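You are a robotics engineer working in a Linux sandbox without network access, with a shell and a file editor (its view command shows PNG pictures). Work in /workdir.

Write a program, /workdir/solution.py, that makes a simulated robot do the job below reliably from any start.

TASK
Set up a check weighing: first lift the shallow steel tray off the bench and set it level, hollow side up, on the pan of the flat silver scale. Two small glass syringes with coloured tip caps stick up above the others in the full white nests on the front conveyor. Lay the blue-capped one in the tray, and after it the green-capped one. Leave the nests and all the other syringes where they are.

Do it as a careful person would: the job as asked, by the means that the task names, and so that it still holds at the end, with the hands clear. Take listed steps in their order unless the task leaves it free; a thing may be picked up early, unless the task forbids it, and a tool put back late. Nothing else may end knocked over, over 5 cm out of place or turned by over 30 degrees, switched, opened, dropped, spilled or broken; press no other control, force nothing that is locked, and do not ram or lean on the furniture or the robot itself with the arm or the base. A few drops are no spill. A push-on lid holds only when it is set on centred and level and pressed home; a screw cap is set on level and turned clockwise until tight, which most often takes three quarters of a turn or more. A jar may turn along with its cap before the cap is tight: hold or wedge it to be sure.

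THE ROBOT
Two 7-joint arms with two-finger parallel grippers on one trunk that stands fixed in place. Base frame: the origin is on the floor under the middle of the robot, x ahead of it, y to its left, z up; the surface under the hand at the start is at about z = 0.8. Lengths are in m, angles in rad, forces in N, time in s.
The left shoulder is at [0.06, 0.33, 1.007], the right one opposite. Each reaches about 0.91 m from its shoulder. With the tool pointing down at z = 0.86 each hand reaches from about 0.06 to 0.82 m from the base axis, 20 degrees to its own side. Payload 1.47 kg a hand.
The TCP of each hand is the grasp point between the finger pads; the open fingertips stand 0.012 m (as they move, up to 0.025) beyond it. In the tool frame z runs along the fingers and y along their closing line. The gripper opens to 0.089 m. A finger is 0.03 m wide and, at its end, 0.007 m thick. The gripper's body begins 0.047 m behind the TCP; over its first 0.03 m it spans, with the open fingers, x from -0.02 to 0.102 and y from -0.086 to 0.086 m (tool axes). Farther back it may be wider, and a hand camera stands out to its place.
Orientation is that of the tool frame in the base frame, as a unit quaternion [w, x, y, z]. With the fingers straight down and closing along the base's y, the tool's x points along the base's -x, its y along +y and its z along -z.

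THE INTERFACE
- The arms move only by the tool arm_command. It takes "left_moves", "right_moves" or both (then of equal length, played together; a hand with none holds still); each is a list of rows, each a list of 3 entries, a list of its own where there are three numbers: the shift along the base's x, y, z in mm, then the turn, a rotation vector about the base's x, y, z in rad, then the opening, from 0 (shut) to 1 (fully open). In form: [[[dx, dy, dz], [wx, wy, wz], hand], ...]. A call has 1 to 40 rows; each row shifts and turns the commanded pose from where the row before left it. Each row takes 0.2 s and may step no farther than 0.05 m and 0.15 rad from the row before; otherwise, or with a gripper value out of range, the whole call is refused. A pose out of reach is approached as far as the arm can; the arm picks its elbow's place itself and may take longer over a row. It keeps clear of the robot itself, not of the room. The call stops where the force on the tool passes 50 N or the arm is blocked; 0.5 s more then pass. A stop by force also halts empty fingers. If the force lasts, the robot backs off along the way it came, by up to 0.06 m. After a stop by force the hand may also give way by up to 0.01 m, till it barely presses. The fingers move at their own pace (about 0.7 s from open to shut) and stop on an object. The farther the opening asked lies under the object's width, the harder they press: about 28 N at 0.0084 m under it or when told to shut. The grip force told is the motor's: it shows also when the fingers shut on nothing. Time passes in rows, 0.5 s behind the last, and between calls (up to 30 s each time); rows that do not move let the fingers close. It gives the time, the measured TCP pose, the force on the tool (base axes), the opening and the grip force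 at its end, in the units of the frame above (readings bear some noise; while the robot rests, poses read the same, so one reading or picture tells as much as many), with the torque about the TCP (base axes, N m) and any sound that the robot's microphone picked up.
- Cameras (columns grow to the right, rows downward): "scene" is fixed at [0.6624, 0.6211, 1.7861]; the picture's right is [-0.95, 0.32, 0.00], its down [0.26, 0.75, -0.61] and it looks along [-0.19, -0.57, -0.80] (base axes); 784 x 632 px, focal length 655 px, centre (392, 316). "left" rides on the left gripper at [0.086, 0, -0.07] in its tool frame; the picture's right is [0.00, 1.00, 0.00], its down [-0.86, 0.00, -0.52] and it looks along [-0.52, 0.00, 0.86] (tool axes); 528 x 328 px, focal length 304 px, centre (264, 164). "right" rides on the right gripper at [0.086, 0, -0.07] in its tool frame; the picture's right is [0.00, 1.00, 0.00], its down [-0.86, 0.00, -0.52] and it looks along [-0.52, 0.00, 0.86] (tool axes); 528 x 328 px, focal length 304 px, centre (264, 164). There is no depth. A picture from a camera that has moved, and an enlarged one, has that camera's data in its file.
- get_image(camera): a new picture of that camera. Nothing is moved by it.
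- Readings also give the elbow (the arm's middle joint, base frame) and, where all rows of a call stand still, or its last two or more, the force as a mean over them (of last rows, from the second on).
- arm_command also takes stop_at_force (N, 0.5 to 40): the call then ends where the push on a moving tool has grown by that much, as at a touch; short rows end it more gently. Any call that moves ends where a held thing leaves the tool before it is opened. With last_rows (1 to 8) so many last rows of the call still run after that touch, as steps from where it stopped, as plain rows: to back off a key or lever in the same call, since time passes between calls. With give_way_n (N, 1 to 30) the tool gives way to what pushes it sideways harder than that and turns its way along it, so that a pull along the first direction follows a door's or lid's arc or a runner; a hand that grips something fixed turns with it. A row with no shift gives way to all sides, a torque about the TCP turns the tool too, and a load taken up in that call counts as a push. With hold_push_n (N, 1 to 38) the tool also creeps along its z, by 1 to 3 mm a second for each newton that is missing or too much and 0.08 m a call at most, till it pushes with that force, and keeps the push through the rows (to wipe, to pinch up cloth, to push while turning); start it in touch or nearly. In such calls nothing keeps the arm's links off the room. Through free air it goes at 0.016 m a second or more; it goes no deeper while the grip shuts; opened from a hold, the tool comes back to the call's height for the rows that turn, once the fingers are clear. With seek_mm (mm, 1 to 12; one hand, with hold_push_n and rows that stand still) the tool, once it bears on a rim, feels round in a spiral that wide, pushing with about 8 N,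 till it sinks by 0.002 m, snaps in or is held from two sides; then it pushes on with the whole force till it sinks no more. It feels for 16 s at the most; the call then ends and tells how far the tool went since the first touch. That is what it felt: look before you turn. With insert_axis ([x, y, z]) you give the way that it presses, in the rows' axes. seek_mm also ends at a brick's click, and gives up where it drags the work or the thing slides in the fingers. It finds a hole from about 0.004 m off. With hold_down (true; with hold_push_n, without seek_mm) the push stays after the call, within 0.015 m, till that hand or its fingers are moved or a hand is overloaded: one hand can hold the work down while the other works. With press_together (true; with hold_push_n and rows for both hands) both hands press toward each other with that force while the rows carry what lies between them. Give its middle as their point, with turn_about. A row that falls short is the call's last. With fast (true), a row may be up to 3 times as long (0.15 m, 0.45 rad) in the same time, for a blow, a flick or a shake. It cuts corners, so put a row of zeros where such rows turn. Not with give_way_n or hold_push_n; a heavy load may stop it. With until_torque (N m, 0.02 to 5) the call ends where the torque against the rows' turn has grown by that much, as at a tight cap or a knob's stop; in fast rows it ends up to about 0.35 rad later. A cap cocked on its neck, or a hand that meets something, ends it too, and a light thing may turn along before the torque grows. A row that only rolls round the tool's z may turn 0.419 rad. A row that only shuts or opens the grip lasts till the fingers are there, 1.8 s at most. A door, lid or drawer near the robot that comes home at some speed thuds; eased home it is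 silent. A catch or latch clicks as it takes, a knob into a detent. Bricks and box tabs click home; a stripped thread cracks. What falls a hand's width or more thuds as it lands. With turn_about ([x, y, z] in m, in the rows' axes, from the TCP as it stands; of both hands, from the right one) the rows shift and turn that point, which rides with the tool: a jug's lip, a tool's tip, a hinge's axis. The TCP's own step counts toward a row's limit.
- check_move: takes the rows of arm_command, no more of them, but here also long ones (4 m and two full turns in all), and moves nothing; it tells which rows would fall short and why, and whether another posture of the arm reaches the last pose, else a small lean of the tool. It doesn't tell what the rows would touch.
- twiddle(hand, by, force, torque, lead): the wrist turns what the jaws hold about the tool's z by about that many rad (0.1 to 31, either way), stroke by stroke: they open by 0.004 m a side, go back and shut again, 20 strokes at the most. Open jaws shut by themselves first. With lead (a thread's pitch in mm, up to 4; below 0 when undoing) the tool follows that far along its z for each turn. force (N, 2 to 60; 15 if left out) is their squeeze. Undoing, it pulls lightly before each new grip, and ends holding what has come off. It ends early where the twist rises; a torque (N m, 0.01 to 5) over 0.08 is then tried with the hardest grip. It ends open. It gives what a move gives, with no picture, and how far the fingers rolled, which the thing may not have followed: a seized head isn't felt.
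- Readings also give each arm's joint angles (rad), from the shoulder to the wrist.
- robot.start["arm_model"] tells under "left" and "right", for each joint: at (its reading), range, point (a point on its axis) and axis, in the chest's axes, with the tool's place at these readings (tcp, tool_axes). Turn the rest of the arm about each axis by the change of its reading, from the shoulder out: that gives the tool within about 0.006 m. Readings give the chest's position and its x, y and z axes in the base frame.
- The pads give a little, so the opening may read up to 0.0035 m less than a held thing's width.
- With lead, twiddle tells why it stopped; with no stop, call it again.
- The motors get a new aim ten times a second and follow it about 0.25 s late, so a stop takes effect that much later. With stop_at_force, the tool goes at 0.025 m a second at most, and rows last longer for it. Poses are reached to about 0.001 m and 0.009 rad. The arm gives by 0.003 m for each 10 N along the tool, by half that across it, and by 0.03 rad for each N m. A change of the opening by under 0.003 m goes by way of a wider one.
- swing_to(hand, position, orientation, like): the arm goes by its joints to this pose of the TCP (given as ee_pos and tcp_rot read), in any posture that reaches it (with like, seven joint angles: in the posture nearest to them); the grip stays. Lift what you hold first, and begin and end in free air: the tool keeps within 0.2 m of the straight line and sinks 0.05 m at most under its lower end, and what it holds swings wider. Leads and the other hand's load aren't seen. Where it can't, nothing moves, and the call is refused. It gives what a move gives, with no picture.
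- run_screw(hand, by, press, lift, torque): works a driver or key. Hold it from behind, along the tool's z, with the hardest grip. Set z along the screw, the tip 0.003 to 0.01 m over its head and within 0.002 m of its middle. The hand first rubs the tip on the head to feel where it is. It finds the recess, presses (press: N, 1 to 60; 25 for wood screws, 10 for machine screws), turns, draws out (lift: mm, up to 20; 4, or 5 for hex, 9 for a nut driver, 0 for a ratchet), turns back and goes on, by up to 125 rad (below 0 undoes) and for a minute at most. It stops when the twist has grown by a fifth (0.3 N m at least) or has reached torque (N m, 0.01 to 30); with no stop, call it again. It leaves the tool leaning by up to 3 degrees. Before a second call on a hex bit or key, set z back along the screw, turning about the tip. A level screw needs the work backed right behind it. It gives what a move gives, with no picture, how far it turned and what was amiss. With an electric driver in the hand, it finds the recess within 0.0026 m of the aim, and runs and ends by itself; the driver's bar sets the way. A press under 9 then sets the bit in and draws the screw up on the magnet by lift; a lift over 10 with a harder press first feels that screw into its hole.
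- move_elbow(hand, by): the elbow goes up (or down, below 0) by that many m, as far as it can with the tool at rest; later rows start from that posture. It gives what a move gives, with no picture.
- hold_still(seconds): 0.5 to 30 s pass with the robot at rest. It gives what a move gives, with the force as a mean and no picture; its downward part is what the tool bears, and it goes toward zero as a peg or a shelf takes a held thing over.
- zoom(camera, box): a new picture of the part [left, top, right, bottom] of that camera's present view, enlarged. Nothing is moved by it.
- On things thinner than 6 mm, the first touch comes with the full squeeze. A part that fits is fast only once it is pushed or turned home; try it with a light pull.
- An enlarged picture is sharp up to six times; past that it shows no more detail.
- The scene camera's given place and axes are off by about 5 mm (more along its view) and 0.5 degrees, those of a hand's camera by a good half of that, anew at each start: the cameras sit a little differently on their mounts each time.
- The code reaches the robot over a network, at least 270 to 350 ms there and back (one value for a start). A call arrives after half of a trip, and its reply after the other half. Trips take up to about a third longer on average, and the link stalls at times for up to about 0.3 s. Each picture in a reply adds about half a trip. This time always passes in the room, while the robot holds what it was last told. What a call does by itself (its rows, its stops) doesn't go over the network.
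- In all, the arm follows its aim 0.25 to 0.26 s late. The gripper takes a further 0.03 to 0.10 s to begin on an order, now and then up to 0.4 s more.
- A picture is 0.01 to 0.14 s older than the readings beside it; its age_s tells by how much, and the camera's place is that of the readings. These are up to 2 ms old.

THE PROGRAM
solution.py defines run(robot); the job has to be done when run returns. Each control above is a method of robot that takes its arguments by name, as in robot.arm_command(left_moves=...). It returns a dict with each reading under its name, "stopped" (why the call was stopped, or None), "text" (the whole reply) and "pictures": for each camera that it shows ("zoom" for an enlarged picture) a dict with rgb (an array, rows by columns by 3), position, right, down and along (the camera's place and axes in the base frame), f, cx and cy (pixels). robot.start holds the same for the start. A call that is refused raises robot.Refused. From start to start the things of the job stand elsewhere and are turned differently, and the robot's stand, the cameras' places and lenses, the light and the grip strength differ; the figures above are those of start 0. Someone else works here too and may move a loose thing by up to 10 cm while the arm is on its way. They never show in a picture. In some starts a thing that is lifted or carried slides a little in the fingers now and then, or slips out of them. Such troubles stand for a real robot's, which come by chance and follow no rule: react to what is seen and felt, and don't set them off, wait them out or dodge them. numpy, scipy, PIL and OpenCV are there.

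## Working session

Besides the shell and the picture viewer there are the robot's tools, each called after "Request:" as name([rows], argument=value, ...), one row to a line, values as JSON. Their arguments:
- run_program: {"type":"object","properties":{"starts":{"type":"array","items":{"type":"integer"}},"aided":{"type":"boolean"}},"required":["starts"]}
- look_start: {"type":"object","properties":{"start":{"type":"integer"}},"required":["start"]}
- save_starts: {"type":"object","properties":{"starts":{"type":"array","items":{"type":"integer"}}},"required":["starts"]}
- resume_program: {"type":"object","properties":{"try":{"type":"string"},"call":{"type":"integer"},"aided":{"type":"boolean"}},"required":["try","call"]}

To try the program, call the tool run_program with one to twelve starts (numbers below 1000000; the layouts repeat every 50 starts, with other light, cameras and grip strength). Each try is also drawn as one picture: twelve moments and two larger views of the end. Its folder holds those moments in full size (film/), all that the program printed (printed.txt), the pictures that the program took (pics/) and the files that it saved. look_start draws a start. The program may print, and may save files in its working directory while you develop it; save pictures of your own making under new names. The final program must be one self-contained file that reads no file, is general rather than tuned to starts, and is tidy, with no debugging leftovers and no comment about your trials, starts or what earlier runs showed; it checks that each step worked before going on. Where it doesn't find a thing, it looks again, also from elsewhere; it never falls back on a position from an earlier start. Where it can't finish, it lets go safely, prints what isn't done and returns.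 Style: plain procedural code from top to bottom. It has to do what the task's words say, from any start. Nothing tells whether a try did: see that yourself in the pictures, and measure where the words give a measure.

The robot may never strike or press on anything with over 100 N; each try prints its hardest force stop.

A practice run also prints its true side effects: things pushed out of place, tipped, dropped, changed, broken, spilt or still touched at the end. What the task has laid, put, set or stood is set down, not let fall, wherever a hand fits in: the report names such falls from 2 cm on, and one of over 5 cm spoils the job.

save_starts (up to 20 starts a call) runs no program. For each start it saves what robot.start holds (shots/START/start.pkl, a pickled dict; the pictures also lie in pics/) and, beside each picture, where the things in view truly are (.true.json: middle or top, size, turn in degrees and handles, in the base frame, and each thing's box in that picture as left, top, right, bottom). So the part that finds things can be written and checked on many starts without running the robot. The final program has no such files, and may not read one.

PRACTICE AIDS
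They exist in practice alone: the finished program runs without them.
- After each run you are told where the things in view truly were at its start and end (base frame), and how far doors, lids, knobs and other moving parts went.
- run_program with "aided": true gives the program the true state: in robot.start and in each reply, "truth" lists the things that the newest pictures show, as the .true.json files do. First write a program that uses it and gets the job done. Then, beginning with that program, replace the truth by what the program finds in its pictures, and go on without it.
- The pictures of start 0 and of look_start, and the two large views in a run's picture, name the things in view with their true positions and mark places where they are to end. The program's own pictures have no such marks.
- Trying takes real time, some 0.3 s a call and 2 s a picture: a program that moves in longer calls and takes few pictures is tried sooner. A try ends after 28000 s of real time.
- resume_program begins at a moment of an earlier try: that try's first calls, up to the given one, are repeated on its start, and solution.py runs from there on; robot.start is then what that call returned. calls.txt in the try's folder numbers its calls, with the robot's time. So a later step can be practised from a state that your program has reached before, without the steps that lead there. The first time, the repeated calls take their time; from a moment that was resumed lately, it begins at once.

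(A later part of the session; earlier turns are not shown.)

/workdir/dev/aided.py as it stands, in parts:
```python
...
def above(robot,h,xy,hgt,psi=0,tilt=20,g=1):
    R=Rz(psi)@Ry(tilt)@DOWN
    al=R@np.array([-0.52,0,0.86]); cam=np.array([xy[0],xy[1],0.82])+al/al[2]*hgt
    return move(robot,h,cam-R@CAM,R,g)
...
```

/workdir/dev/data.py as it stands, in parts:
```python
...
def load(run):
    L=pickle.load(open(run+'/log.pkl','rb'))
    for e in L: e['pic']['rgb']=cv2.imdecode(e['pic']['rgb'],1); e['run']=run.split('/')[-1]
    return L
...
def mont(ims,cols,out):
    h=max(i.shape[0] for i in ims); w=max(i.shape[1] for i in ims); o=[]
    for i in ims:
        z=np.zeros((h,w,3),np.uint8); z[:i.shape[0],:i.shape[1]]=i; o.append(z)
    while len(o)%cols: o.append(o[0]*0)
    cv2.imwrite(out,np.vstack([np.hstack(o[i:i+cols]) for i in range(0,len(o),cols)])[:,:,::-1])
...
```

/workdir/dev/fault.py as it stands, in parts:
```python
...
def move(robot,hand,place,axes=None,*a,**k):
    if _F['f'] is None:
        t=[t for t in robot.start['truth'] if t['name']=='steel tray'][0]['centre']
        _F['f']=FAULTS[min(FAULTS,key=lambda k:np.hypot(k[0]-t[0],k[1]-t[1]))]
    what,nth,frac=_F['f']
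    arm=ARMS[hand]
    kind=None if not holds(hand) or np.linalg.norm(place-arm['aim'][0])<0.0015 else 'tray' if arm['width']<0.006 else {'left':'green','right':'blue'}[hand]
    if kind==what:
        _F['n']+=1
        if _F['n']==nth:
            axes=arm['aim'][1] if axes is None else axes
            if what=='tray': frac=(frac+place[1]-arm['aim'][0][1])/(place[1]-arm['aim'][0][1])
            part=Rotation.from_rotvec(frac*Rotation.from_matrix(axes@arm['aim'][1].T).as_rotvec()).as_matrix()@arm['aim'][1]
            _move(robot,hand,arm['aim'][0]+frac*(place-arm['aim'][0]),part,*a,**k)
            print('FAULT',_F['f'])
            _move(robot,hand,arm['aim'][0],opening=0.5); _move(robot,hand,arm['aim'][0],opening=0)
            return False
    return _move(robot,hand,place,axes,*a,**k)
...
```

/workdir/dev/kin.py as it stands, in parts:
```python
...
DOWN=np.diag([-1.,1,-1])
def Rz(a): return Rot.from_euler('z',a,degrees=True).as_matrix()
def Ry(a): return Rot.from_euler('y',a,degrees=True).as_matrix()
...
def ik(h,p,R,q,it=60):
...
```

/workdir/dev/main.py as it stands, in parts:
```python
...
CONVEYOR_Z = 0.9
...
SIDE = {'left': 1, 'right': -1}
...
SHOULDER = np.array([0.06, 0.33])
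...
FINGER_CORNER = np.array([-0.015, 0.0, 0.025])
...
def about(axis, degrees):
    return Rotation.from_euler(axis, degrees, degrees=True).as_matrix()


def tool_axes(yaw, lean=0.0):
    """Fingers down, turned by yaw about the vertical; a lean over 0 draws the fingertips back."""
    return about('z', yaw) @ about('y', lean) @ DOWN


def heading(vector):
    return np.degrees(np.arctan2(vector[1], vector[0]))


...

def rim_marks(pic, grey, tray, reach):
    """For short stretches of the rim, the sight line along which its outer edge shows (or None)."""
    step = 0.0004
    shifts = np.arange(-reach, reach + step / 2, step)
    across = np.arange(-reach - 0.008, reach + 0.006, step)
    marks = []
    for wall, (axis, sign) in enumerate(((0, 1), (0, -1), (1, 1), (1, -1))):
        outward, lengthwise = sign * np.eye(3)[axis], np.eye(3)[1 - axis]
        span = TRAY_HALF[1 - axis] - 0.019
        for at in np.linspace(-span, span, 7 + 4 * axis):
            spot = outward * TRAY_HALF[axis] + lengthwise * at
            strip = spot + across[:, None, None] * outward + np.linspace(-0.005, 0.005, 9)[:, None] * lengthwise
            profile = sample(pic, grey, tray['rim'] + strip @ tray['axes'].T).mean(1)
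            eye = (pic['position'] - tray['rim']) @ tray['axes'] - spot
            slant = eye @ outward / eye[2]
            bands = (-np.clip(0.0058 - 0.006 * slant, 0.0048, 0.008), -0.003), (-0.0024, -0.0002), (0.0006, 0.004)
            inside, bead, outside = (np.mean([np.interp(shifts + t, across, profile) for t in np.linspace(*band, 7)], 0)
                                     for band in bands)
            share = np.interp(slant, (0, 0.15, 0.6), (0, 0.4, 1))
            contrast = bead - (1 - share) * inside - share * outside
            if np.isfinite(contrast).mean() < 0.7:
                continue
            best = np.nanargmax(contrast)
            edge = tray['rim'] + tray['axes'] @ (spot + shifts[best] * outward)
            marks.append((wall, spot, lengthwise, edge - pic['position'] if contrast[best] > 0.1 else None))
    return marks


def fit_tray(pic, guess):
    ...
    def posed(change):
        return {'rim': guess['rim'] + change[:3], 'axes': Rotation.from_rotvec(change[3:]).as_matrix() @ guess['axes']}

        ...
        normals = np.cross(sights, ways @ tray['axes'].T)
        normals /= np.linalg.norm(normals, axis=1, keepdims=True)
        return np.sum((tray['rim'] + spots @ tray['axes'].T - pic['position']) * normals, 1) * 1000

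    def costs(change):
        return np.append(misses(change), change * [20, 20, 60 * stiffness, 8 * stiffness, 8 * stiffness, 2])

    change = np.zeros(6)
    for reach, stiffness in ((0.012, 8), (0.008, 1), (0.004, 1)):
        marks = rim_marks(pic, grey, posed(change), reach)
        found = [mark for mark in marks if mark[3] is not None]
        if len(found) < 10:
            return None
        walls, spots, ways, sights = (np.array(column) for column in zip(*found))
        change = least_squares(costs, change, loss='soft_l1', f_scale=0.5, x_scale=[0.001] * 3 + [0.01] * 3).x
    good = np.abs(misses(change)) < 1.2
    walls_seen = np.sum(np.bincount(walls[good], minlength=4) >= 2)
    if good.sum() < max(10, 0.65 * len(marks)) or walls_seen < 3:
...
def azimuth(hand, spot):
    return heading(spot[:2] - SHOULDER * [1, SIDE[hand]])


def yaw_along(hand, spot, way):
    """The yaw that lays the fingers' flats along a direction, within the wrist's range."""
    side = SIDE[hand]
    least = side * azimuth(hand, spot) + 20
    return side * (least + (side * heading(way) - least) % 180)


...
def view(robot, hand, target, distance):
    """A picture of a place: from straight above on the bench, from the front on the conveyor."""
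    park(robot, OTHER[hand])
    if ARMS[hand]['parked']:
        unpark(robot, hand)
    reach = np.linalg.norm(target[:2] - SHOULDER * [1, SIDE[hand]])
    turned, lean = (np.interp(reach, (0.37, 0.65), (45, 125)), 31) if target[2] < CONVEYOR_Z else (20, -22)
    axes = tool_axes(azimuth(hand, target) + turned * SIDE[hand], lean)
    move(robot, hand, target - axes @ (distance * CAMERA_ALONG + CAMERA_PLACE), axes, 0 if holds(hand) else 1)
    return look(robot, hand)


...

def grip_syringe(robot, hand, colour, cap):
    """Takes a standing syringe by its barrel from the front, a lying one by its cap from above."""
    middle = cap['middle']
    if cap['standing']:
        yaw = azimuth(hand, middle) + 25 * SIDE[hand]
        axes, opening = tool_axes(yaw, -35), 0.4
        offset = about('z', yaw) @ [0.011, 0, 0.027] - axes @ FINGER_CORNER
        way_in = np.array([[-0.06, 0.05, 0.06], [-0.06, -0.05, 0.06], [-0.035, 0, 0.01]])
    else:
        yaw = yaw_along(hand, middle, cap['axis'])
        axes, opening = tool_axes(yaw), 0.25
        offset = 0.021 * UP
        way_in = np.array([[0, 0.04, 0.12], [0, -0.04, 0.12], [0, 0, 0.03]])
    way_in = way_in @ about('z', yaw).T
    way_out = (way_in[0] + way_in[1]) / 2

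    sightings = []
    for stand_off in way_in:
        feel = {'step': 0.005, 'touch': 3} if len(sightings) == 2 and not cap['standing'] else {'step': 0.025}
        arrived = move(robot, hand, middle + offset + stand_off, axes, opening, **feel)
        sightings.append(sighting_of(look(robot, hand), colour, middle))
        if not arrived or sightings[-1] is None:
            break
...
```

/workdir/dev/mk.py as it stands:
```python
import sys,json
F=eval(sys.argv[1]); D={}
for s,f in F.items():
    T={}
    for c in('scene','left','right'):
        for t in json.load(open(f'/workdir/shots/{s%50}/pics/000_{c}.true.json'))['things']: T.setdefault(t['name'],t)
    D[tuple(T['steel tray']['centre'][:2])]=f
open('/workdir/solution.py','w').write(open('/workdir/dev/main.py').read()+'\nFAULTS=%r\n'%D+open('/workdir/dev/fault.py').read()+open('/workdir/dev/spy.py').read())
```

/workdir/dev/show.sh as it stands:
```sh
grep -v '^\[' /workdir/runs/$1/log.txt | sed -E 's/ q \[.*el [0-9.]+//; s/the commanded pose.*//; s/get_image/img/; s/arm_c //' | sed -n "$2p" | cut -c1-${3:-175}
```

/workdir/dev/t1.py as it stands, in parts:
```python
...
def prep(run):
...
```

View /tmp/a.png

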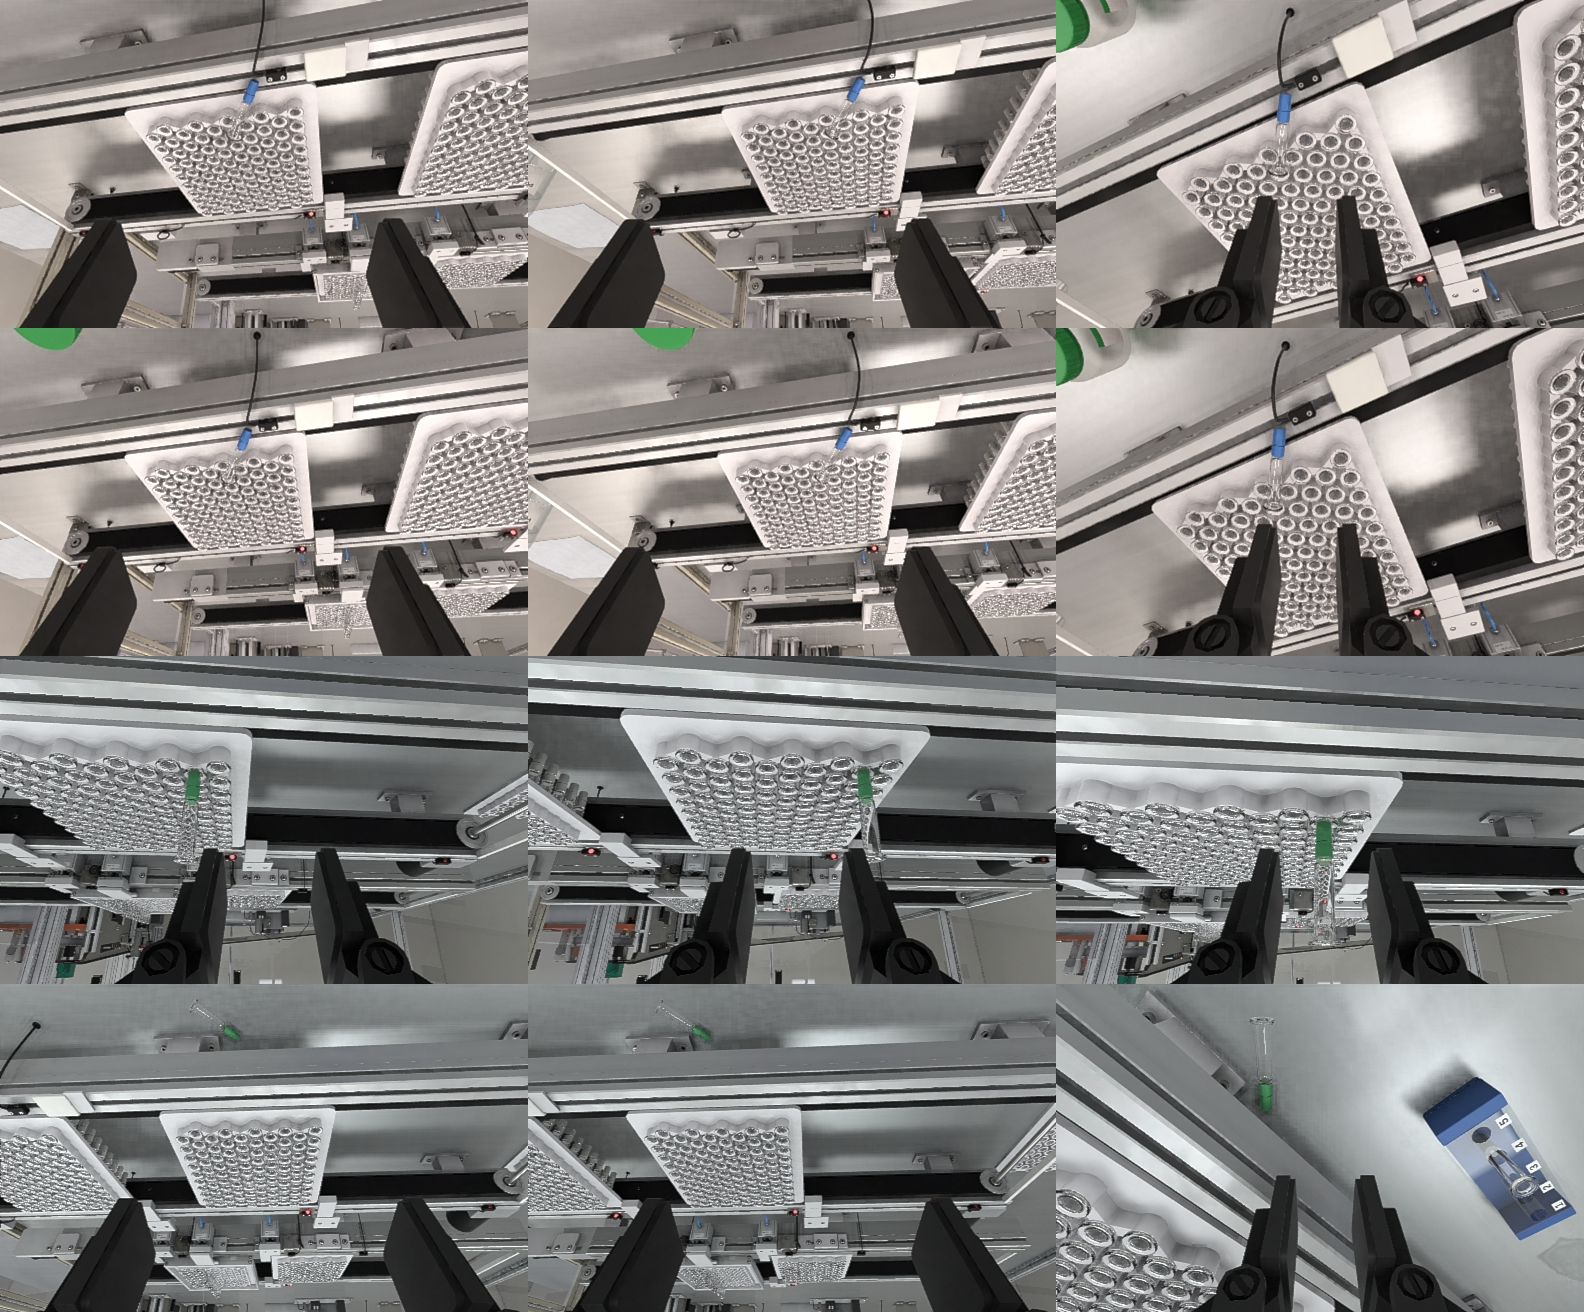

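```bash
cd /workdir/dev && cat kin.py; python - <<'EOF'
import json
T={}
for c in('scene','left','right'):
    for t in json.load(open(f'/workdir/shots/0/pics/000_{c}.true.json'))['things']: T.setdefault(t['name'],t)
for n,t in T.items():
    if any(k in n for k in('nest','capped','rack','pot','scale','tray')): print(n,{k:v for k,v in t.items() if k not in('name','box')})
EOF
bash show.sh 013_start20 60,84 200 | sed -E 's/ F \[[^]]*\]//' | cut -c1-170 | tail -16
```

```text
import pickle,numpy as np
from scipy.spatial.transform import Rotation as Rot
d=pickle.load(open('/workdir/shots/0/start.pkl','rb')); M=d['arm_model']; CH=np.array([0,0,1.007])
DOWN=np.diag([-1.,1,-1])
def Rz(a): return Rot.from_euler('z',a,degrees=True).as_matrix()
def Ry(a): return Rot.from_euler('y',a,degrees=True).as_matrix()
def fk(h,q):
    m=M[h]; R=np.eye(3); t=np.zeros(3); pts=[];ax=[]
    for i in range(7):
        p=np.array(m['point'][i]); a=np.array(m['axis'][i]); a/=np.linalg.norm(a)
        pts.append(R@p+t+CH); ax.append(R@a)
        Q=Rot.from_rotvec(a*(q[i]-m['at'][i])).as_matrix()
        t=t+R@(p-Q@p); R=R@Q
    return R@np.array(m['tcp'])+t+CH,R@np.array(m['tool_axes']).T,pts,ax
def ik(h,p,R,q,it=60):
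    q=np.array(q,float); rg=np.array(M[h]['range'])
    for _ in range(it):
        p0,R0,pts,ax=fk(h,q)
        e=np.r_[p-p0,0.3*Rot.from_matrix(R@R0.T).as_rotvec()]
        if np.linalg.norm(e)<1e-4: break
        J=np.array([np.r_[np.cross(a,p0-c),0.3*a] for a,c in zip(ax,pts)]).T
        dq=J.T@np.linalg.solve(J@J.T+1e-4*np.eye(6),e); dq*=min(1,0.2/np.abs(dq).max())
        q=np.clip(q+dq,rg[:,0],rg[:,1])
    return q,np.linalg.norm(e)
def path(h,wps,q=None,verbose=True):
    q=np.array(M[h]['at']) if q is None else q
    p0,R0,_,_=fk(h,q)
    for p,R in wps:
        p=np.array(p); w=Rot.from_matrix(R@R0.T).as_rotvec(); n=int(max(np.linalg.norm(p-p0)/0.02,np.linalg.norm(w)/0.07))+1
        worst=0;mdq=0
        for i in range(1,n+1):
            q1,e=ik(h,p0+(p-p0)*i/n,Rot.from_rotvec(w*i/n).as_matrix()@R0,q); worst=max(worst,e); mdq=max(mdq,np.abs(q1-q).max()); q=q1
        p0,R0=p,R
        if verbose: print(h,np.round(p,3),np.round(q,2),'err %.3f dq %.2f'%(worst,mdq),'elbow',np.round(fk(h,q)[2][3],2),'wrist',np.round(fk(h,q)[2][4],2))
    return q
if __name__=='__main__':
    for h,S in [('right',(0.741,-0.159)),('right',(0.791,-0.259)),('left',(0.741,0.084)),('left',(0.791,0.184))]:
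      for th in (45,):
        G=Ry(-th)@DOWN
        path(h,[((S[0]-0.1,S[1],1.05),G),((S[0]-0.02,S[1],0.96),G),((0.5,S[1]/2,1.0),DOWN),((0.38,-0.15,0.83),Rz(0 if h=='right' else -30)@Ry(85-th)@DOWN)])
        print()
steel tray {'centre': [0.349, 0.256, 0.809], 'size': [0.17, 0.11, 0.018], 'yaw': -126.0, 'tilt': 0, 'foot_top_z': [0.8, 0.818]}
check scale pan {'top': [0.378, -0.15, 0.818], 'size': [0.146, 0.14], 'yaw': -90.0}
blue capped syringe {'centre': [0.741, -0.209, 0.948], 'size': [0.017, 0.017, 0.064], 'yaw': -90.0, 'tilt': 0, 'foot_top_z': [0.916, 0.98]}
green capped syringe {'centre': [0.741, 0.134, 0.948], 'size': [0.017, 0.017, 0.064], 'yaw': -90.0, 'tilt': 0, 'foot_top_z': [0.916, 0.98]}
front left syringe nest {'centre': [0.826, 0.075, 0.906], 'size': [0.2, 0.23, 0.017], 'yaw': -90.0, 'tilt': 0, 'foot_top_z': [0.897, 0.914]}
front right syringe nest {'centre': [0.826, -0.235, 0.906], 'size': [0.2, 0.23, 0.017], 'yaw': -90.0, 'tilt': 0, 'foot_top_z': [0.897, 0.914]}
grey capped syringe {'centre': [0.575, 0.195, 0.837], 'size': [0.017, 0.017, 0.064], 'yaw': -90.0, 'tilt': 0, 'foot_top_z': [0.805, 0.869]}
check scale {'centre': [0.36, -0.15, 0.809], 'size': [0.17, 0.22, 0.018], 'yaw': -90.0, 'tilt': 0, 'foot_top_z': [0.8, 0.818]}
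red pot lid {'centre': [0.565, -0.23, 0.879], 'size': [0.051, 0.051, 0.015], 'yaw': -90.0, 'tilt': 0, 'foot_top_z': [0.871, 0.886]}
blue sample rack {'centre': [0.575, 0.22, 0.817], 'size': [0.14, 0.048, 0.035], 'yaw': -90.0, 'tilt': 0, 'foot_top_z': [0.8, 0.835]}
check scale tare button {'centre': [0.274, -0.205, 0.819], 'handles': [[0.274, -0.205, 0.821]], 'moves': 'slides', 'axis': [0.0, 0.0, -1.0], 'now': -0.0, 'shut_open': [0.0, 0.002]}
reject pot {'centre': [0.565, -0.23, 0.841], 'size': [0.06, 0.06, 0.083], 'yaw': -90.0, 'tilt': 0, 'foot_top_z': [0.8, 0.883]}
green pot lid {'centre': [0.575, -0.33, 0.879], 'size': [0.051, 0.051, 0.015], 'yaw': -90.0, 'tilt': 0, 'foot_top_z': [0.871, 0.886]}
  #69 111.1s l lay_syringe:668<put_syringe:692 [0.5112, -0.0711, 0.9847] w 0.0106 27.9
  #70 113.4s l lay_syringe:670<put_syringe:692 [0.4323, -0.129, 0.9172] w 0.0106 28.1
FAULT ('green', 3, 0.7)
  #71 114.9s l lay_syringe:670<put_syringe:692 [0.4318, -0.1296, 0.9168] w 0.0446 0.1
  #72 116.4s l lay_syringe:670<put_syringe:692 [0.4318, -0.1296, 0.9168] w 0.0003 15.1
  #73 117.9s l let_go:367<lay_syringe:672 [0.4319, -0.1296, 0.9182] w 0.0219 0.0
  #74 120.0s l let_go:368<lay_syringe:672 [0.4317, -0.1284, 0.9983] w 0.0219 0.1
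  #75 122.2s l view:414<stereo_view:420 [0.451, -0.0985, 1.0161] w 0.0889 0.1
  #76 img left view:415<stereo_view:420 steel [0.381, -0.197, 0.827] 91.0 0 | blue  [0.366, -0.223, 0.828] -178.0 86 | green [0.335, -0.157, 0.828] 18.0 86
  #77 124.0s l stereo_view:421<find_cap:578 [0.3923, -0.0601, 1.0157] w 0.0889 0.1
  #78 img left stereo_view:422<find_cap:578 steel [0.381, -0.197, 0.827] 91.0 0 | blue  [0.366, -0.223, 0.828] -178.0 86 | green [0.335, -0.157, 0.828] 18.0 86
  #79 126.8s l view:414<stereo_view:420 [0.3998, -0.1652, 1.0157] w 0.0889 0.2
  #80 img left view:415<stereo_view:420 steel [0.381, -0.197, 0.827] 91.0 0 | blue  [0.366, -0.223, 0.828] -178.0 86 | green [0.335, -0.157, 0.828] 18.0 86
  #81 129.5s l stereo_view:421<do_job:716 [0.3411, -0.1286, 1.0161] w 0.0889 0.1
  #82 img left stereo_view:422<do_job:716 steel [0.381, -0.197, 0.827] 91.0 0 | blue  [0.366, -0.223, 0.828] -178.0 86 | green [0.335, -0.157, 0.828] 18.0 86
  #83 131.3s l park:375 [0.3407, -0.1279, 1.0387] w 0.0889 0.1
```

```bash
cd /workdir/dev && cat > t11.py <<'EOF'
from kin import *
def ok(h,p,R):
    q0=[0.3,0.2,0,1.7,0,0.9,-2.5]
    best=9
    for j7 in (-2.5,-1.2,0.3):
        q=np.array(q0); q[6]=j7
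        q,e=ik(h,np.array(p),R,q,80); best=min(best,e)
        if best<0.001: return True
    return False
print(np.round(M['left']['range'],2).tolist())
for z in (0.83,0.945,1.0):
  print('z',z)
  for yaw in (-45,-15,15,45):
    row=[]
    for lean in (0,-15,-25,-35):
        R=Rz(yaw)@Ry(lean)@DOWN
        xs=[x for x in np.arange(0.56,0.9,0.02) if ok('left',(x,0.1,z),R)]
        row.append('%d: %s'%(lean,'%.2f-%.2f'%(min(xs),max(xs)) if xs else '-'))
    print('  yaw',yaw,row)
EOF
time python t11.py
```

```text
[[-3.05, 3.05], [-2.02, 2.06], [-3.05, 3.05], [-0.05, 3.16], [-3.05, 3.05], [-1.66, 3.11], [-3.05, 3.05]]
z 0.83
  yaw -45 ['0: 0.56-0.74', '-15: 0.56-0.80', '-25: 0.56-0.82', '-35: 0.56-0.86']
  yaw -15 ['0: 0.56-0.74', '-15: 0.56-0.80', '-25: 0.56-0.84', '-35: 0.56-0.88']
  yaw 15 ['0: 0.56-0.74', '-15: 0.56-0.80', '-25: 0.56-0.82', '-35: 0.56-0.86']
  yaw 45 ['0: 0.56-0.74', '-15: 0.56-0.76', '-25: 0.56-0.78', '-35: 0.56-0.80']
z 0.945
  yaw -45 ['0: 0.56-0.72', '-15: 0.56-0.78', '-25: 0.56-0.82', '-35: 0.56-0.84']
  yaw -15 ['0: 0.56-0.72', '-15: 0.56-0.78', '-25: 0.56-0.82', '-35: 0.56-0.86']
  yaw 15 ['0: 0.56-0.72', '-15: 0.56-0.78', '-25: 0.56-0.80', '-35: 0.56-0.84']
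  yaw 45 ['0: 0.56-0.72', '-15: 0.56-0.74', '-25: 0.56-0.76', '-35: 0.56-0.78']
z 1.0
  yaw -45 ['0: 0.56-0.70', '-15: 0.56-0.76', '-25: 0.56-0.80', '-35: 0.56-0.84']
  yaw -15 ['0: 0.56-0.70', '-15: 0.56-0.76', '-25: 0.56-0.82', '-35: 0.56-0.86']
  yaw 15 ['0: 0.56-0.70', '-15: 0.56-0.76', '-25: 0.56-0.80', '-35: 0.56-0.84']
  yaw 45 ['0: 0.56-0.70', '-15: 0.56-0.72', '-25: 0.56-0.74', '-35: 0.56-0.76']
real	1m33.288s
user	1m32.892s
sys	0m0.130s
```

```bash
cd /workdir/dev && python - <<'EOF'
s=open('main.py').read()
a=s.index('def grip_syringe'); b=s.index('    way_out = ')
s=s[:a]+'''def plan_grip(hand, cap):
    """The tool's axes and opening, its place from the cap's middle, and three stops on the way there."""
    middle = cap['middle']
    if cap['standing']:
        # By the barrel, from the front and leaning, so that it lies level once the hand has leant back.
        yaw = azimuth(hand, middle) + 25 * SIDE[hand]
        axes, opening = tool_axes(yaw, -35), 0.4
        offset = about('z', yaw) @ [0.011, 0, 0.027] - axes @ FINGER_CORNER
        way_in = [[-0.06, 0.05, 0.06], [-0.06, -0.05, 0.06], [-0.035, 0, 0.01]]
    elif middle[0] < 0.62 and reach(hand, middle) < 0.66:
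        # Lying within easy reach: by the cap, from straight above.
        yaw = yaw_along(hand, middle, cap['axis'])
        axes, opening = tool_axes(yaw), 0.25
        offset = -axes @ [0, 0, 0.021]
        way_in = [[0, 0.04, 0.12], [0, -0.04, 0.12], [0, 0, 0.03]]
    else:
        # Lying far out: by the cap, from the front; the closing fingers turn it the rest of the way.
        ahead = azimuth(hand, middle) + 15 * SIDE[hand]
        askew = (heading(cap['axis']) - ahead + 90) % 180 - 90
        yaw = ahead + np.clip(askew, -25, 25)
        axes, opening = tool_axes(yaw, -25), np.interp(abs(askew), (25, 90), (0.3, 0.65))
        offset = -axes @ [0.01, 0, 0.023]
        way_in = [[-0.05, 0.04, 0.09], [-0.05, -0.04, 0.09], [0, 0, 0.03]]
    return axes, opening, offset, np.array(way_in) @ about('z', yaw).T


def grip_syringe(robot, hand, colour, cap):
    """Closes in on a syringe, placing its cap anew at each stop; tells whether the fingers hold it."""
    middle = cap['middle']
    axes, opening, offset, way_in = plan_grip(hand, cap)
'''+s[b:]
s=s.replace('''def yaw_along(''','''def reach(hand, spot):
    return np.linalg.norm(spot[:2] - SHOULDER * [1, SIDE[hand]])


def yaw_along(''',1)
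s=s.replace('''    reach = np.linalg.norm(target[:2] - SHOULDER * [1, SIDE[hand]])
    turned, lean = (np.interp(reach, (0.37, 0.65), (45, 125)), 31) if target[2] < CONVEYOR_Z else (20, -22)
''','''    if target[2] < CONVEYOR_Z:
        turned, lean = np.interp(reach(hand, target), (0.37, 0.65), (45, 125)), 31
    else:
        turned, lean = 20, -22
''')
s=s.replace("def rim_marks(pic, grey, tray, reach):","def rim_marks(pic, grey, tray, leeway):").replace("np.arange(-reach, reach + step / 2, step)","np.arange(-leeway, leeway + step / 2, step)").replace("np.arange(-reach - 0.008, reach + 0.006, step)","np.arange(-leeway - 0.008, leeway + 0.006, step)").replace("for reach, stiffness in","for leeway, stiffness in").replace("posed(change), reach)","posed(change), leeway)")
open('main.py','w').write(s)
s=open('fault.py').read().replace("opening=0.5)","opening=(arm['width']+0.005)/0.089)")
open('fault.py','w').write(s)
EOF
grep -n "reach" main.py; python mk.py "{19:('blue',1,1.0),22:('green',2,0.25),7:('green',1,1.0),24:('blue',2,0.08),25:('green',1,0.6),26:('blue',2,0.3)}" && python -c "import ast;ast.parse(open('../solution.py').read())"
```

```text
323:def reach(hand, spot):
385:    """Swings a parked hand out with its elbow high, the posture that reaches best."""
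416:        turned, lean = np.interp(reach(hand, target), (0.37, 0.65), (45, 125)), 31
613:    elif middle[0] < 0.62 and reach(hand, middle) < 0.66:
614:        # Lying within easy reach: by the cap, from straight above.
```

Request:
run_program(starts=[19,22,7,24,25,26], aided=true)

```text
start 19: the program ran to its end; ended at 181 s after 103 calls; force stops 0; side effects: none; picture: runs/014_start19/film.png
truly, at the start (base frame, m): steel tray middle [0.338, 0.303, 0.809], turned 119.0 degrees; check scale pan top [0.378, -0.15, 0.818], turned -90.0 degrees; blue capped syringe middle [0.741, -0.209, 0.948], turned -90.0 degrees; green capped syringe middle [0.741, 0.134, 0.948], turned -90.0 degrees; front left syringe nest middle [0.826, 0.074, 0.906], turned -90.0 degrees; front right syringe nest middle [0.826, -0.235, 0.906], turned -90.0 degrees; check scale middle [0.36, -0.15, 0.809], turned -90.0 degrees; red pot lid middle [0.565, -0.23, 0.879], turned -90.0 degrees; check scale tare button middle [0.274, -0.205, 0.819], slid to -0.0 (shut 0.0, open 0.002); grey capped syringe middle [0.575, 0.195, 0.837], turned -90.0 degrees; reject pot middle [0.565, -0.23, 0.841], turned -90.0 degrees; blue sample rack middle [0.575, 0.22, 0.817], turned -90.0 degrees; green pot lid middle [0.575, -0.33, 0.879], turned -90.0 degrees; quality sample pot middle [0.575, -0.33, 0.841], turned -90.0 degrees; syringe middle [0.733, 0.152, 0.884], turned -90.0 degrees; syringe middle [0.733, -0.158, 0.884], turned -90.0 degrees
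truly, at the end (base frame, m): steel tray middle [0.379, -0.147, 0.827], turned 90.0 degrees; check scale pan top [0.378, -0.15, 0.818], turned -90.0 degrees; blue capped syringe middle [0.361, -0.152, 0.828], turned -175.0 degrees; green capped syringe middle [0.398, -0.118, 0.828], turned -2.0 degrees; front left syringe nest middle [0.826, 0.074, 0.906], turned -90.0 degrees; front right syringe nest middle [0.826, -0.234, 0.906], turned -90.0 degrees; green pot lid middle [0.575, -0.33, 0.879], turned -90.0 degrees; red emergency stop button middle [0.407, -0.695, 0.907], slid to 0.0 (shut 0.0, open 0.007); green start button middle [0.53, 0.618, 0.86], slid to -0.0 (shut 0.0, open 0.004); quality sample pot middle [0.575, -0.33, 0.841], turned -90.0 degrees; red pot lid middle [0.565, -0.23, 0.879], turned -90.0 degrees; row lifter switch middle [0.312, -0.695, 0.888], turned to 45.0 degrees (shut -45.0, open 45.0); reject pot middle [0.565, -0.23, 0.841], turned -90.0 degrees; check scale tare button middle [0.274, -0.205, 0.819], slid to -0.0 (shut 0.0, open 0.002); grey capped syringe middle [0.575, 0.195, 0.837], turned -90.0 degrees; blue sample rack middle [0.575, 0.22, 0.817], turned -90.0 degrees
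truly, parts that move: check scale tare button slides from 0 (shut) to 2 (open) mm: -0 at the start, -0 to -0 on the way, -0 at the end; red emergency stop button slides from 0 (shut) to 7 (open) mm: 0 at the start, 0 to 0 on the way, 0 at the end; row lifter switch turns from -45 (shut) to 45 (open) degrees: 45 at the start, 45 to 45 on the way, 45 at the end; green start button slides from 0 (shut) to 4 (open) mm: -0 at the start, -0 to -0 on the way, -0 at the end
FAULT ('blue', 1, 1.0) / Done: the tray is on the pan with both syringes in it.

start 22: the program ran to its end; ended at 170 s after 104 calls; force stops 0; side effects: none; picture: runs/014_start22/film.png
truly, at the start (base frame, m): steel tray middle [0.408, 0.173, 0.809], turned -8.0 degrees; check scale pan top [0.378, -0.2, 0.818], turned -90.0 degrees; blue capped syringe middle [0.741, -0.259, 0.948], turned -90.0 degrees; green capped syringe middle [0.741, 0.084, 0.948], turned -90.0 degrees; front left syringe nest middle [0.826, 0.024, 0.906], turned -90.0 degrees; front right syringe nest middle [0.826, -0.285, 0.906], turned -90.0 degrees; grey capped syringe middle [0.575, 0.145, 0.837], turned -90.0 degrees; check scale middle [0.36, -0.2, 0.809], turned -90.0 degrees; blue sample rack middle [0.575, 0.17, 0.817], turned -90.0 degrees; red pot lid middle [0.565, -0.28, 0.879], turned -90.0 degrees; check scale tare button middle [0.274, -0.255, 0.819], slid to -0.0 (shut 0.0, open 0.002); reject pot middle [0.565, -0.28, 0.841], turned -90.0 degrees; green pot lid middle [0.575, -0.38, 0.879], turned -90.0 degrees
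truly, at the end (base frame, m): steel tray middle [0.38, -0.2, 0.827], turned -90.0 degrees; check scale pan top [0.378, -0.2, 0.818], turned -90.0 degrees; blue capped syringe middle [0.367, -0.228, 0.828], turned -179.0 degrees; green capped syringe middle [0.4, -0.189, 0.828], turned 178.0 degrees; front left syringe nest middle [0.826, 0.024, 0.906], turned -90.0 degrees; front right syringe nest middle [0.826, -0.285, 0.906], turned -90.0 degrees; green pot lid middle [0.575, -0.38, 0.879], turned -90.0 degrees; red pot lid middle [0.565, -0.28, 0.879], turned -90.0 degrees; quality sample pot middle [0.575, -0.38, 0.841], turned -90.0 degrees; reject pot middle [0.565, -0.28, 0.841], turned -90.0 degrees; check scale tare button middle [0.274, -0.255, 0.819], slid to -0.0 (shut 0.0, open 0.002); red emergency stop button middle [0.407, -0.745, 0.907], slid to 0.0 (shut 0.0, open 0.007); check scale middle [0.36, -0.2, 0.809], turned -90.0 degrees; row lifter switch middle [0.312, -0.745, 0.888], turned to 45.0 degrees (shut -45.0, open 45.0); syringe middle [0.733, -0.345, 0.884], turned -90.0 degrees; syringe middle [0.743, -0.363, 0.884], turned -90.0 degrees
truly, parts that move: check scale tare button slides from 0 (shut) to 2 (open) mm: -0 at the start, -0 to -0 on the way, -0 at the end; red emergency stop button slides from 0 (shut) to 7 (open) mm: 0 at the start, 0 to 0 on the way, 0 at the end; row lifter switch turns from -45 (shut) to 45 (open) degrees: 45 at the start, 45 to 45 on the way, 45 at the end
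FAULT ('green', 2, 0.25) / Done: the tray is on the pan with both syringes in it.

start 7: the program ran to its end; ended at 174 s after 103 calls; force stops 0; side effects: none; picture: runs/014_start7/film.png
truly, at the start (base frame, m): steel tray middle [0.497, 0.04, 0.809], turned -178.0 degrees; check scale pan top [0.428, -0.15, 0.818], turned -90.0 degrees; blue capped syringe middle [0.791, -0.209, 0.948], turned -90.0 degrees; green capped syringe middle [0.791, 0.134, 0.948], turned -90.0 degrees; front left syringe nest middle [0.876, 0.074, 0.906], turned -90.0 degrees; front right syringe nest middle [0.876, -0.235, 0.906], turned -90.0 degrees; grey capped syringe middle [0.625, 0.195, 0.837], turned -90.0 degrees; check scale tare button middle [0.324, -0.205, 0.819], slid to -0.0 (shut 0.0, open 0.002); check scale middle [0.41, -0.15, 0.809], turned -90.0 degrees; blue sample rack middle [0.625, 0.22, 0.817], turned -90.0 degrees; red pot lid middle [0.615, -0.23, 0.879], turned -90.0 degrees; green pot lid middle [0.625, -0.33, 0.879], turned -90.0 degrees; reject pot middle [0.615, -0.23, 0.841], turned -90.0 degrees; syringe middle [0.783, 0.152, 0.884], turned -90.0 degrees; syringe middle [0.783, 0.117, 0.884], turned -90.0 degrees; syringe middle [0.793, 0.135, 0.884], turned -90.0 degrees
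truly, at the end (base frame, m): steel tray middle [0.428, -0.148, 0.827], turned -90.0 degrees; check scale pan top [0.428, -0.15, 0.818], turned -90.0 degrees; blue capped syringe middle [0.41, -0.173, 0.828], turned -178.0 degrees; green capped syringe middle [0.454, -0.135, 0.828], turned -5.0 degrees; front left syringe nest middle [0.876, 0.074, 0.906], turned -90.0 degrees; front right syringe nest middle [0.876, -0.235, 0.906], turned -90.0 degrees; red emergency stop button middle [0.457, -0.695, 0.907], slid to 0.0 (shut 0.0, open 0.007); green pot lid middle [0.625, -0.33, 0.879], turned -90.0 degrees; row lifter switch middle [0.362, -0.695, 0.888], turned to 45.0 degrees (shut -45.0, open 45.0); quality sample pot middle [0.625, -0.33, 0.841], turned -90.0 degrees; red pot lid middle [0.615, -0.23, 0.879], turned -90.0 degrees; check scale tare button middle [0.324, -0.205, 0.819], slid to -0.0 (shut 0.0, open 0.002); reject pot middle [0.615, -0.23, 0.841], turned -90.0 degrees; check scale middle [0.41, -0.15, 0.809], turned -90.0 degrees; nest stops switch middle [0.362, -0.785, 0.888], turned to -45.0 degrees (shut -45.0, open 45.0); blue reset button middle [0.455, -0.785, 0.885], slid to -0.0 (shut 0.0, open 0.004)
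truly, parts that move: check scale tare button slides from 0 (shut) to 2 (open) mm: -0 at the start, -0 to -0 on the way, -0 at the end; red emergency stop button slides from 0 (shut) to 7 (open) mm: 0 at the start, 0 to 0 on the way, 0 at the end; row lifter switch turns from -45 (shut) to 45 (open) degrees: 45 at the start, 45 to 45 on the way, 45 at the end; nest stops switch turns from -45 (shut) to 45 (open) degrees: -45 at the start, -45 to -45 on the way, -45 at the end; blue reset button slides from 0 (shut) to 4 (open) mm: -0 at the start, -0 to -0 on the way, -0 at the end
FAULT ('green', 1, 1.0) / Done: the tray is on the pan with both syringes in it.

start 24: the program ran to its end; ended at 173 s after 104 calls; force stops 0; side effects: none; picture: runs/014_start24/film.png
truly, at the start (base frame, m): steel tray middle [0.416, 0.081, 0.809], turned 140.0 degrees; check scale pan top [0.428, -0.15, 0.818], turned -90.0 degrees; blue capped syringe middle [0.791, -0.209, 0.948], turned -90.0 degrees; green capped syringe middle [0.791, 0.134, 0.948], turned -90.0 degrees; front left syringe nest middle [0.876, 0.074, 0.906], turned -90.0 degrees; front right syringe nest middle [0.876, -0.235, 0.906], turned -90.0 degrees; check scale tare button middle [0.324, -0.205, 0.819], slid to -0.0 (shut 0.0, open 0.002); check scale middle [0.41, -0.15, 0.809], turned -90.0 degrees; red pot lid middle [0.615, -0.23, 0.879], turned -90.0 degrees; reject pot middle [0.615, -0.23, 0.841], turned -90.0 degrees; green pot lid middle [0.625, -0.33, 0.879], turned -90.0 degrees; grey capped syringe middle [0.625, 0.195, 0.837], turned -90.0 degrees
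truly, at the end (base frame, m): steel tray middle [0.425, -0.147, 0.827], turned 90.0 degrees; check scale pan top [0.428, -0.15, 0.818], turned -90.0 degrees; blue capped syringe middle [0.415, -0.159, 0.828], turned 12.0 degrees; green capped syringe middle [0.445, -0.121, 0.828], turned -1.0 degrees; front left syringe nest middle [0.876, 0.074, 0.906], turned -90.0 degrees; front right syringe nest middle [0.876, -0.235, 0.906], turned -90.0 degrees; green pot lid middle [0.625, -0.33, 0.879], turned -90.0 degrees; red emergency stop button middle [0.457, -0.695, 0.907], slid to 0.0 (shut 0.0, open 0.007); row lifter switch middle [0.362, -0.695, 0.888], turned to 45.0 degrees (shut -45.0, open 45.0); green start button middle [0.58, 0.618, 0.86], slid to -0.0 (shut 0.0, open 0.004); quality sample pot middle [0.625, -0.33, 0.841], turned -90.0 degrees; red pot lid middle [0.615, -0.23, 0.879], turned -90.0 degrees; check scale tare button middle [0.324, -0.205, 0.819], slid to -0.0 (shut 0.0, open 0.002); pre-inked stamp middle [0.485, 0.67, 0.833], turned -84.0 degrees; leak tester lid middle [0.626, 0.69, 0.914], turned to -0.0 degrees (shut 0.0, open 105.0); reject pot middle [0.615, -0.23, 0.841], turned -90.0 degrees
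truly, parts that move: check scale tare button slides from 0 (shut) to 2 (open) mm: -0 at the start, -0 to -0 on the way, -0 at the end; red emergency stop button slides from 0 (shut) to 7 (open) mm: 0 at the start, 0 to 0 on the way, 0 at the end; row lifter switch turns from -45 (shut) to 45 (open) degrees: 45 at the start, 45 to 45 on the way, 45 at the end; green start button slides from 0 (shut) to 4 (open) mm: -0 at the start, -0 to -0 on the way, -0 at the end; leak tester lid turns from 0 (shut) to 105 (open) degrees: -0 at the start, -0 to -0 on the way, -0 at the end
FAULT ('blue', 2, 0.08) / Done: the tray is on the pan with both syringes in it.

start 25: the program ran to its end; ended at 174 s after 103 calls; force stops 0; side effects: none; picture: runs/014_start25/film.png
truly, at the start (base frame, m): steel tray middle [0.344, 0.072, 0.809], turned -47.0 degrees; check scale pan top [0.378, -0.2, 0.818], turned -90.0 degrees; blue capped syringe middle [0.741, -0.259, 0.948], turned -90.0 degrees; green capped syringe middle [0.741, 0.084, 0.948], turned -90.0 degrees; front left syringe nest middle [0.826, 0.024, 0.906], turned -90.0 degrees; front right syringe nest middle [0.826, -0.285, 0.906], turned -90.0 degrees; red pot lid middle [0.565, -0.28, 0.879], turned -90.0 degrees; check scale middle [0.36, -0.2, 0.809], turned -90.0 degrees; check scale tare button middle [0.274, -0.255, 0.819], slid to -0.0 (shut 0.0, open 0.002); green pot lid middle [0.575, -0.38, 0.879], turned -90.0 degrees; reject pot middle [0.565, -0.28, 0.841], turned -90.0 degrees; quality sample pot middle [0.575, -0.38, 0.841], turned -90.0 degrees; grey capped syringe middle [0.575, 0.145, 0.837], turned -90.0 degrees; blue sample rack middle [0.575, 0.17, 0.817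], turned -90.0 degrees; syringe middle [0.733, -0.242, 0.884], turned -90.0 degrees; syringe middle [0.733, -0.277, 0.884], turned -90.0 degrees
truly, at the end (base frame, m): steel tray middle [0.38, -0.198, 0.827], turned -90.0 degrees; check scale pan top [0.378, -0.2, 0.818], turned -90.0 degrees; blue capped syringe middle [0.367, -0.226, 0.828], turned -179.0 degrees; green capped syringe middle [0.412, -0.231, 0.828], turned -2.0 degrees; front left syringe nest middle [0.826, 0.024, 0.906], turned -90.0 degrees; front right syringe nest middle [0.826, -0.285, 0.906], turned -90.0 degrees; green pot lid middle [0.575, -0.38, 0.879], turned -90.0 degrees; green start button middle [0.53, 0.568, 0.86], slid to -0.0 (shut 0.0, open 0.004); red pot lid middle [0.565, -0.28, 0.879], turned -90.0 degrees; quality sample pot middle [0.575, -0.38, 0.841], turned -90.0 degrees; leak tester lid middle [0.576, 0.64, 0.914], turned to -0.0 degrees (shut 0.0, open 105.0); pre-inked stamp middle [0.435, 0.62, 0.833], turned -84.0 degrees; reject pot middle [0.565, -0.28, 0.841], turned -90.0 degrees; check scale tare button middle [0.274, -0.255, 0.819], slid to -0.0 (shut 0.0, open 0.002); red emergency stop button middle [0.407, -0.745, 0.907], slid to 0.0 (shut 0.0, open 0.007); check scale middle [0.36, -0.2, 0.809], turned -90.0 degrees
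truly, parts that move: check scale tare button slides from 0 (shut) to 2 (open) mm: -0 at the start, -0 to -0 on the way, -0 at the end; red emergency stop button slides from 0 (shut) to 7 (open) mm: 0 at the start, 0 to 0 on the way, 0 at the end; row lifter switch turns from -45 (shut) to 45 (open) degrees: 45 at the start, 45 to 45 on the way, 45 at the end; green start button slides from 0 (shut) to 4 (open) mm: -0 at the start, -0 to -0 on the way, -0 at the end; leak tester lid turns from 0 (shut) to 105 (open) degrees: -0 at the start, -0 to -0 on the way, -0 at the end
FAULT ('green', 1, 0.6) / Done: the tray is on the pan with both syringes in it.

start 26: the program ran to its end; ended at 228 s after 152 calls; force stops 0; side effects: none; picture: runs/014_start26/film.png
truly, at the start (base frame, m): steel tray middle [0.298, 0.129, 0.809], turned -127.0 degrees; check scale pan top [0.378, -0.15, 0.818], turned -90.0 degrees; blue capped syringe middle [0.741, -0.209, 0.948], turned -90.0 degrees; green capped syringe middle [0.741, 0.134, 0.948], turned -90.0 degrees; front left syringe nest middle [0.826, 0.074, 0.906], turned -90.0 degrees; front right syringe nest middle [0.826, -0.235, 0.906], turned -90.0 degrees; grey capped syringe middle [0.575, 0.195, 0.837], turned -90.0 degrees; check scale middle [0.36, -0.15, 0.809], turned -90.0 degrees; red pot lid middle [0.565, -0.23, 0.879], turned -90.0 degrees; check scale tare button middle [0.274, -0.205, 0.819], slid to -0.0 (shut 0.0, open 0.002); blue sample rack middle [0.575, 0.22, 0.817], turned -90.0 degrees; reject pot middle [0.565, -0.23, 0.841], turned -90.0 degrees; green pot lid middle [0.575, -0.33, 0.879], turned -90.0 degrees; quality sample pot middle [0.575, -0.33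, 0.841], turned -90.0 degrees
truly, at the end (base frame, m): steel tray middle [0.377, -0.149, 0.827], turned -90.0 degrees; check scale pan top [0.378, -0.15, 0.818], turned -90.0 degrees; blue capped syringe middle [0.601, -0.222, 0.806], turned -175.0 degrees; green capped syringe middle [0.741, 0.134, 0.948], turned -90.0 degrees; front left syringe nest middle [0.826, 0.074, 0.906], turned -90.0 degrees; front right syringe nest middle [0.826, -0.235, 0.906], turned -90.0 degrees; green pot lid middle [0.575, -0.33, 0.879], turned -90.0 degrees; red emergency stop button middle [0.407, -0.695, 0.907], slid to 0.0 (shut 0.0, open 0.007); quality sample pot middle [0.575, -0.33, 0.841], turned -90.0 degrees; red pot lid middle [0.565, -0.231, 0.879], turned -90.0 degrees; row lifter switch middle [0.312, -0.695, 0.888], turned to 45.0 degrees (shut -45.0, open 45.0); reject pot middle [0.565, -0.231, 0.841], turned -90.0 degrees; check scale tare button middle [0.274, -0.205, 0.819], slid to -0.0 (shut 0.0, open 0.002); grey capped syringe middle [0.575, 0.195, 0.837], turned -90.0 degrees; blue sample rack middle [0.575, 0.22, 0.817], turned -90.0 degrees; check scale middle [0.36, -0.15, 0.809], turned -90.0 degrees
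truly, parts that move: check scale tare button slides from 0 (shut) to 2 (open) mm: -0 at the start, -0 to -0 on the way, -0 at the end; red emergency stop button slides from 0 (shut) to 7 (open) mm: 0 at the start, 0 to 0 on the way, 0 at the end; row lifter switch turns from -45 (shut) to 45 (open) degrees: 45 at the start, 45 to 45 on the way, 45 at the end
FAULT ('blue', 2, 0.3) / Not done: the blue-capped syringe is missing from the tray, and so is the green-capped one.
```

```bash
cd /workdir && bash dev/show.sh 014_start26 1,200 190 | grep -B1 -A24 FAULT | sed -E 's/steel[^|]*//; s/\| green.*//' ; bash dev/show.sh 014_start26 1,200 190 | grep -c stopped;  for s in 19 22 7 24 25; do grep -A22 FAULT runs/014_start$s/log.txt | grep -E 'img|get_image' | sed -n 3p | sed -E 's/.*steel[^|]*//'; grep -A30 FAULT runs/014_start$s/log.txt | grep -E 'lower|out of reach' | sed -E 's/ q \[.*el [0-9.]+//' | cut -c1-140; done; cd dev; python - <<'EOF'
from t1 import *
L=prep('/workdir/runs/014_start26'); L=[e for e in L if e['n']>44]
mont([e['pic']['rgb'] for e in L[:6]],3,'/tmp/a.png')
EOF
```

```text
  #65 104.0s r lay_syringe:690<put_syringe:714 [0.6582, -0.2023, 0.9839] F [-1.0, -0.3, -0.3] w 0.0108 28.0
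FAULT ('blue', 2, 0.3)
  #66 105.2s r lay_syringe:690<put_syringe:714 [0.6582, -0.2023, 0.9839] F [-0.3, -0.1, -0.2] w 0.0164 0.0 heard: thud
  #67 106.4s r lay_syringe:690<put_syringe:714 [0.6582, -0.2023, 0.9839] F [-0.2, -0.3, 0.1] w 0.0 21.0
  #68 107.9s r let_go:371<lay_syringe:694 [0.6577, -0.2012, 0.9849] F [0.3, 0.4, -1.6] w 0.0219 0.0
  #69 109.9s r let_go:372<lay_syringe:694 [0.6582, -0.2024, 1.0645] F [-0.2, 0.0, -0.6] w 0.0219 0.1
  #70 111.5s r view:420<stereo_view:426 [0.5555, -0.1729, 1.1044] F [0.5, -0.5, -0.1] w 0.0889 0.0
  #71 img right view:421<stereo_view:426 | blue  [0.601, -0.222, 0.806] -175.0 86 
  #72 113.2s r stereo_view:427<find_cap:584 [0.5465, -0.2415, 1.1045] F [-0.1, 0.3, -0.4] w 0.0889 0.1
  #73 img right stereo_view:428<find_cap:584 | blue  [0.601, -0.222, 0.806] -175.0 86 
  #74 117.2s r view:420<stereo_view:426 [0.5874, -0.2382, 1.0144] F [-0.1, -0.1, 0.0] w 0.0889 0.0
  #75 img right view:421<stereo_view:426 | blue  [0.601, -0.222, 0.806] -175.0 86 
  #76 119.7s r stereo_view:427<find_cap:584 [0.5195, -0.2532, 1.0163] F [0.8, 0.8, 0.7] w 0.0889 0.1
  #77 img right stereo_view:428<find_cap:584 | blue  [0.601, -0.222, 0.806] -175.0 86 
  #78 123.0s r grip_syringe:639<put_syringe:713 [0.6438, -0.2041, 0.9514] F [0.2, 0.4, -0.1] w 0.0217 0.1
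  #79 img right grip_syringe:640<put_syringe:713 | blue  [0.601, -0.222, 0.806] -175.0 86 
  #80 125.1s r grip_syringe:639<put_syringe:713 [0.5627, -0.1958, 0.9533] F [-0.4, 0.9, -0.3] w 0.0217 0.0
  #81 img right grip_syringe:640<put_syringe:713 | blue  [0.601, -0.222, 0.806] -175.0 86 
  #82 128.6s r grip_syringe:639<put_syringe:713 [0.5802, -0.1985, 0.9114] F [-0.2, 0.1, 0.4] w 0.0217 0.2 stopped in row 11 (right hand): the force on the tool changed by as much as was aske
  #83 img right grip_syringe:640<put_syringe:713 | blue  [0.601, -0.222, 0.806] -175.0 86 
  #84 131.2s r grip_syringe:662<put_syringe:713 [0.6051, -0.2, 0.9441] F [-0.2, 0.2, 0.1] w 0.0217 0.0
  #85 133.4s r view:420<stereo_view:426 [0.5865, -0.2368, 1.0127] F [0.7, -0.8, 0.3] w 0.0886 0.1
  #86 img right view:421<stereo_view:426 | blue  [0.601, -0.222, 0.806] -175.0 86 
  #87 136.0s r stereo_view:427<find_cap:584 [0.5193, -0.249, 1.0142] F [0.0, -0.9, -0.2] w 0.0886 0.1
  #88 img right stereo_view:428<find_cap:584 | blue  [0.601, -0.222, 0.806] -175.0 86 
  #89 139.3s r grip_syringe:639<put_syringe:713 [0.6429, -0.2067, 0.9484] F [1.2, -0.5, 0.4] w 0.0221 0.0
8
| blue  [0.751, -0.225, 0.922] -91.0 89 | green [0.741, 0.134, 0.948] -90.0 0
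  #64 116.5s arm_c r lower:367<lay_syringe:702 [0.3594, -0.1475, 0.8703] F [0.2, 0.5, -0.4] w 0.0101 27.7 stopped in row 7 (right hand): the
| blue  [0.367, -0.228, 0.828] -179.0 86 | green [0.676, 0.045, 0.908] 70.0 84
  #92 153.1s arm_c l lower:367<lay_syringe:702 [0.3991, -0.1997, 0.8623] F [-0.5, 0.5, -1.1] w 0.0096 27.7 stopped in row 10 (left hand): th
| blue  [0.41, -0.173, 0.828] -178.0 86 | green [0.82, 0.146, 0.921] -79.0 88
  #91 154.9s arm_c l lower:367<lay_syringe:702 [0.4469, -0.145, 0.8617] F [-0.2, -0.3, 0.6] w 0.0096 28.4 stopped in row 10 (left hand): the
| blue  [0.789, -0.219, 0.921] -116.0 84 | green [0.791, 0.134, 0.948] -90.0 0
  #65 113.1s arm_c r lower:367<lay_syringe:702 [0.4062, -0.148, 0.8581] F [-0.9, 0.3, 0.7] w 0.0 22.3 stopped in row 11 (right hand): the fo
| blue  [0.367, -0.226, 0.828] -179.0 86 | green [0.736, 0.098, 0.921] 14.0 90
  #91 154.7s arm_c l lower:367<lay_syringe:702 [0.4015, -0.1982, 0.849] F [0.7, 0.4, 0.0] w 0.0091 27.8 stopped in row 14 (left hand): the f
```

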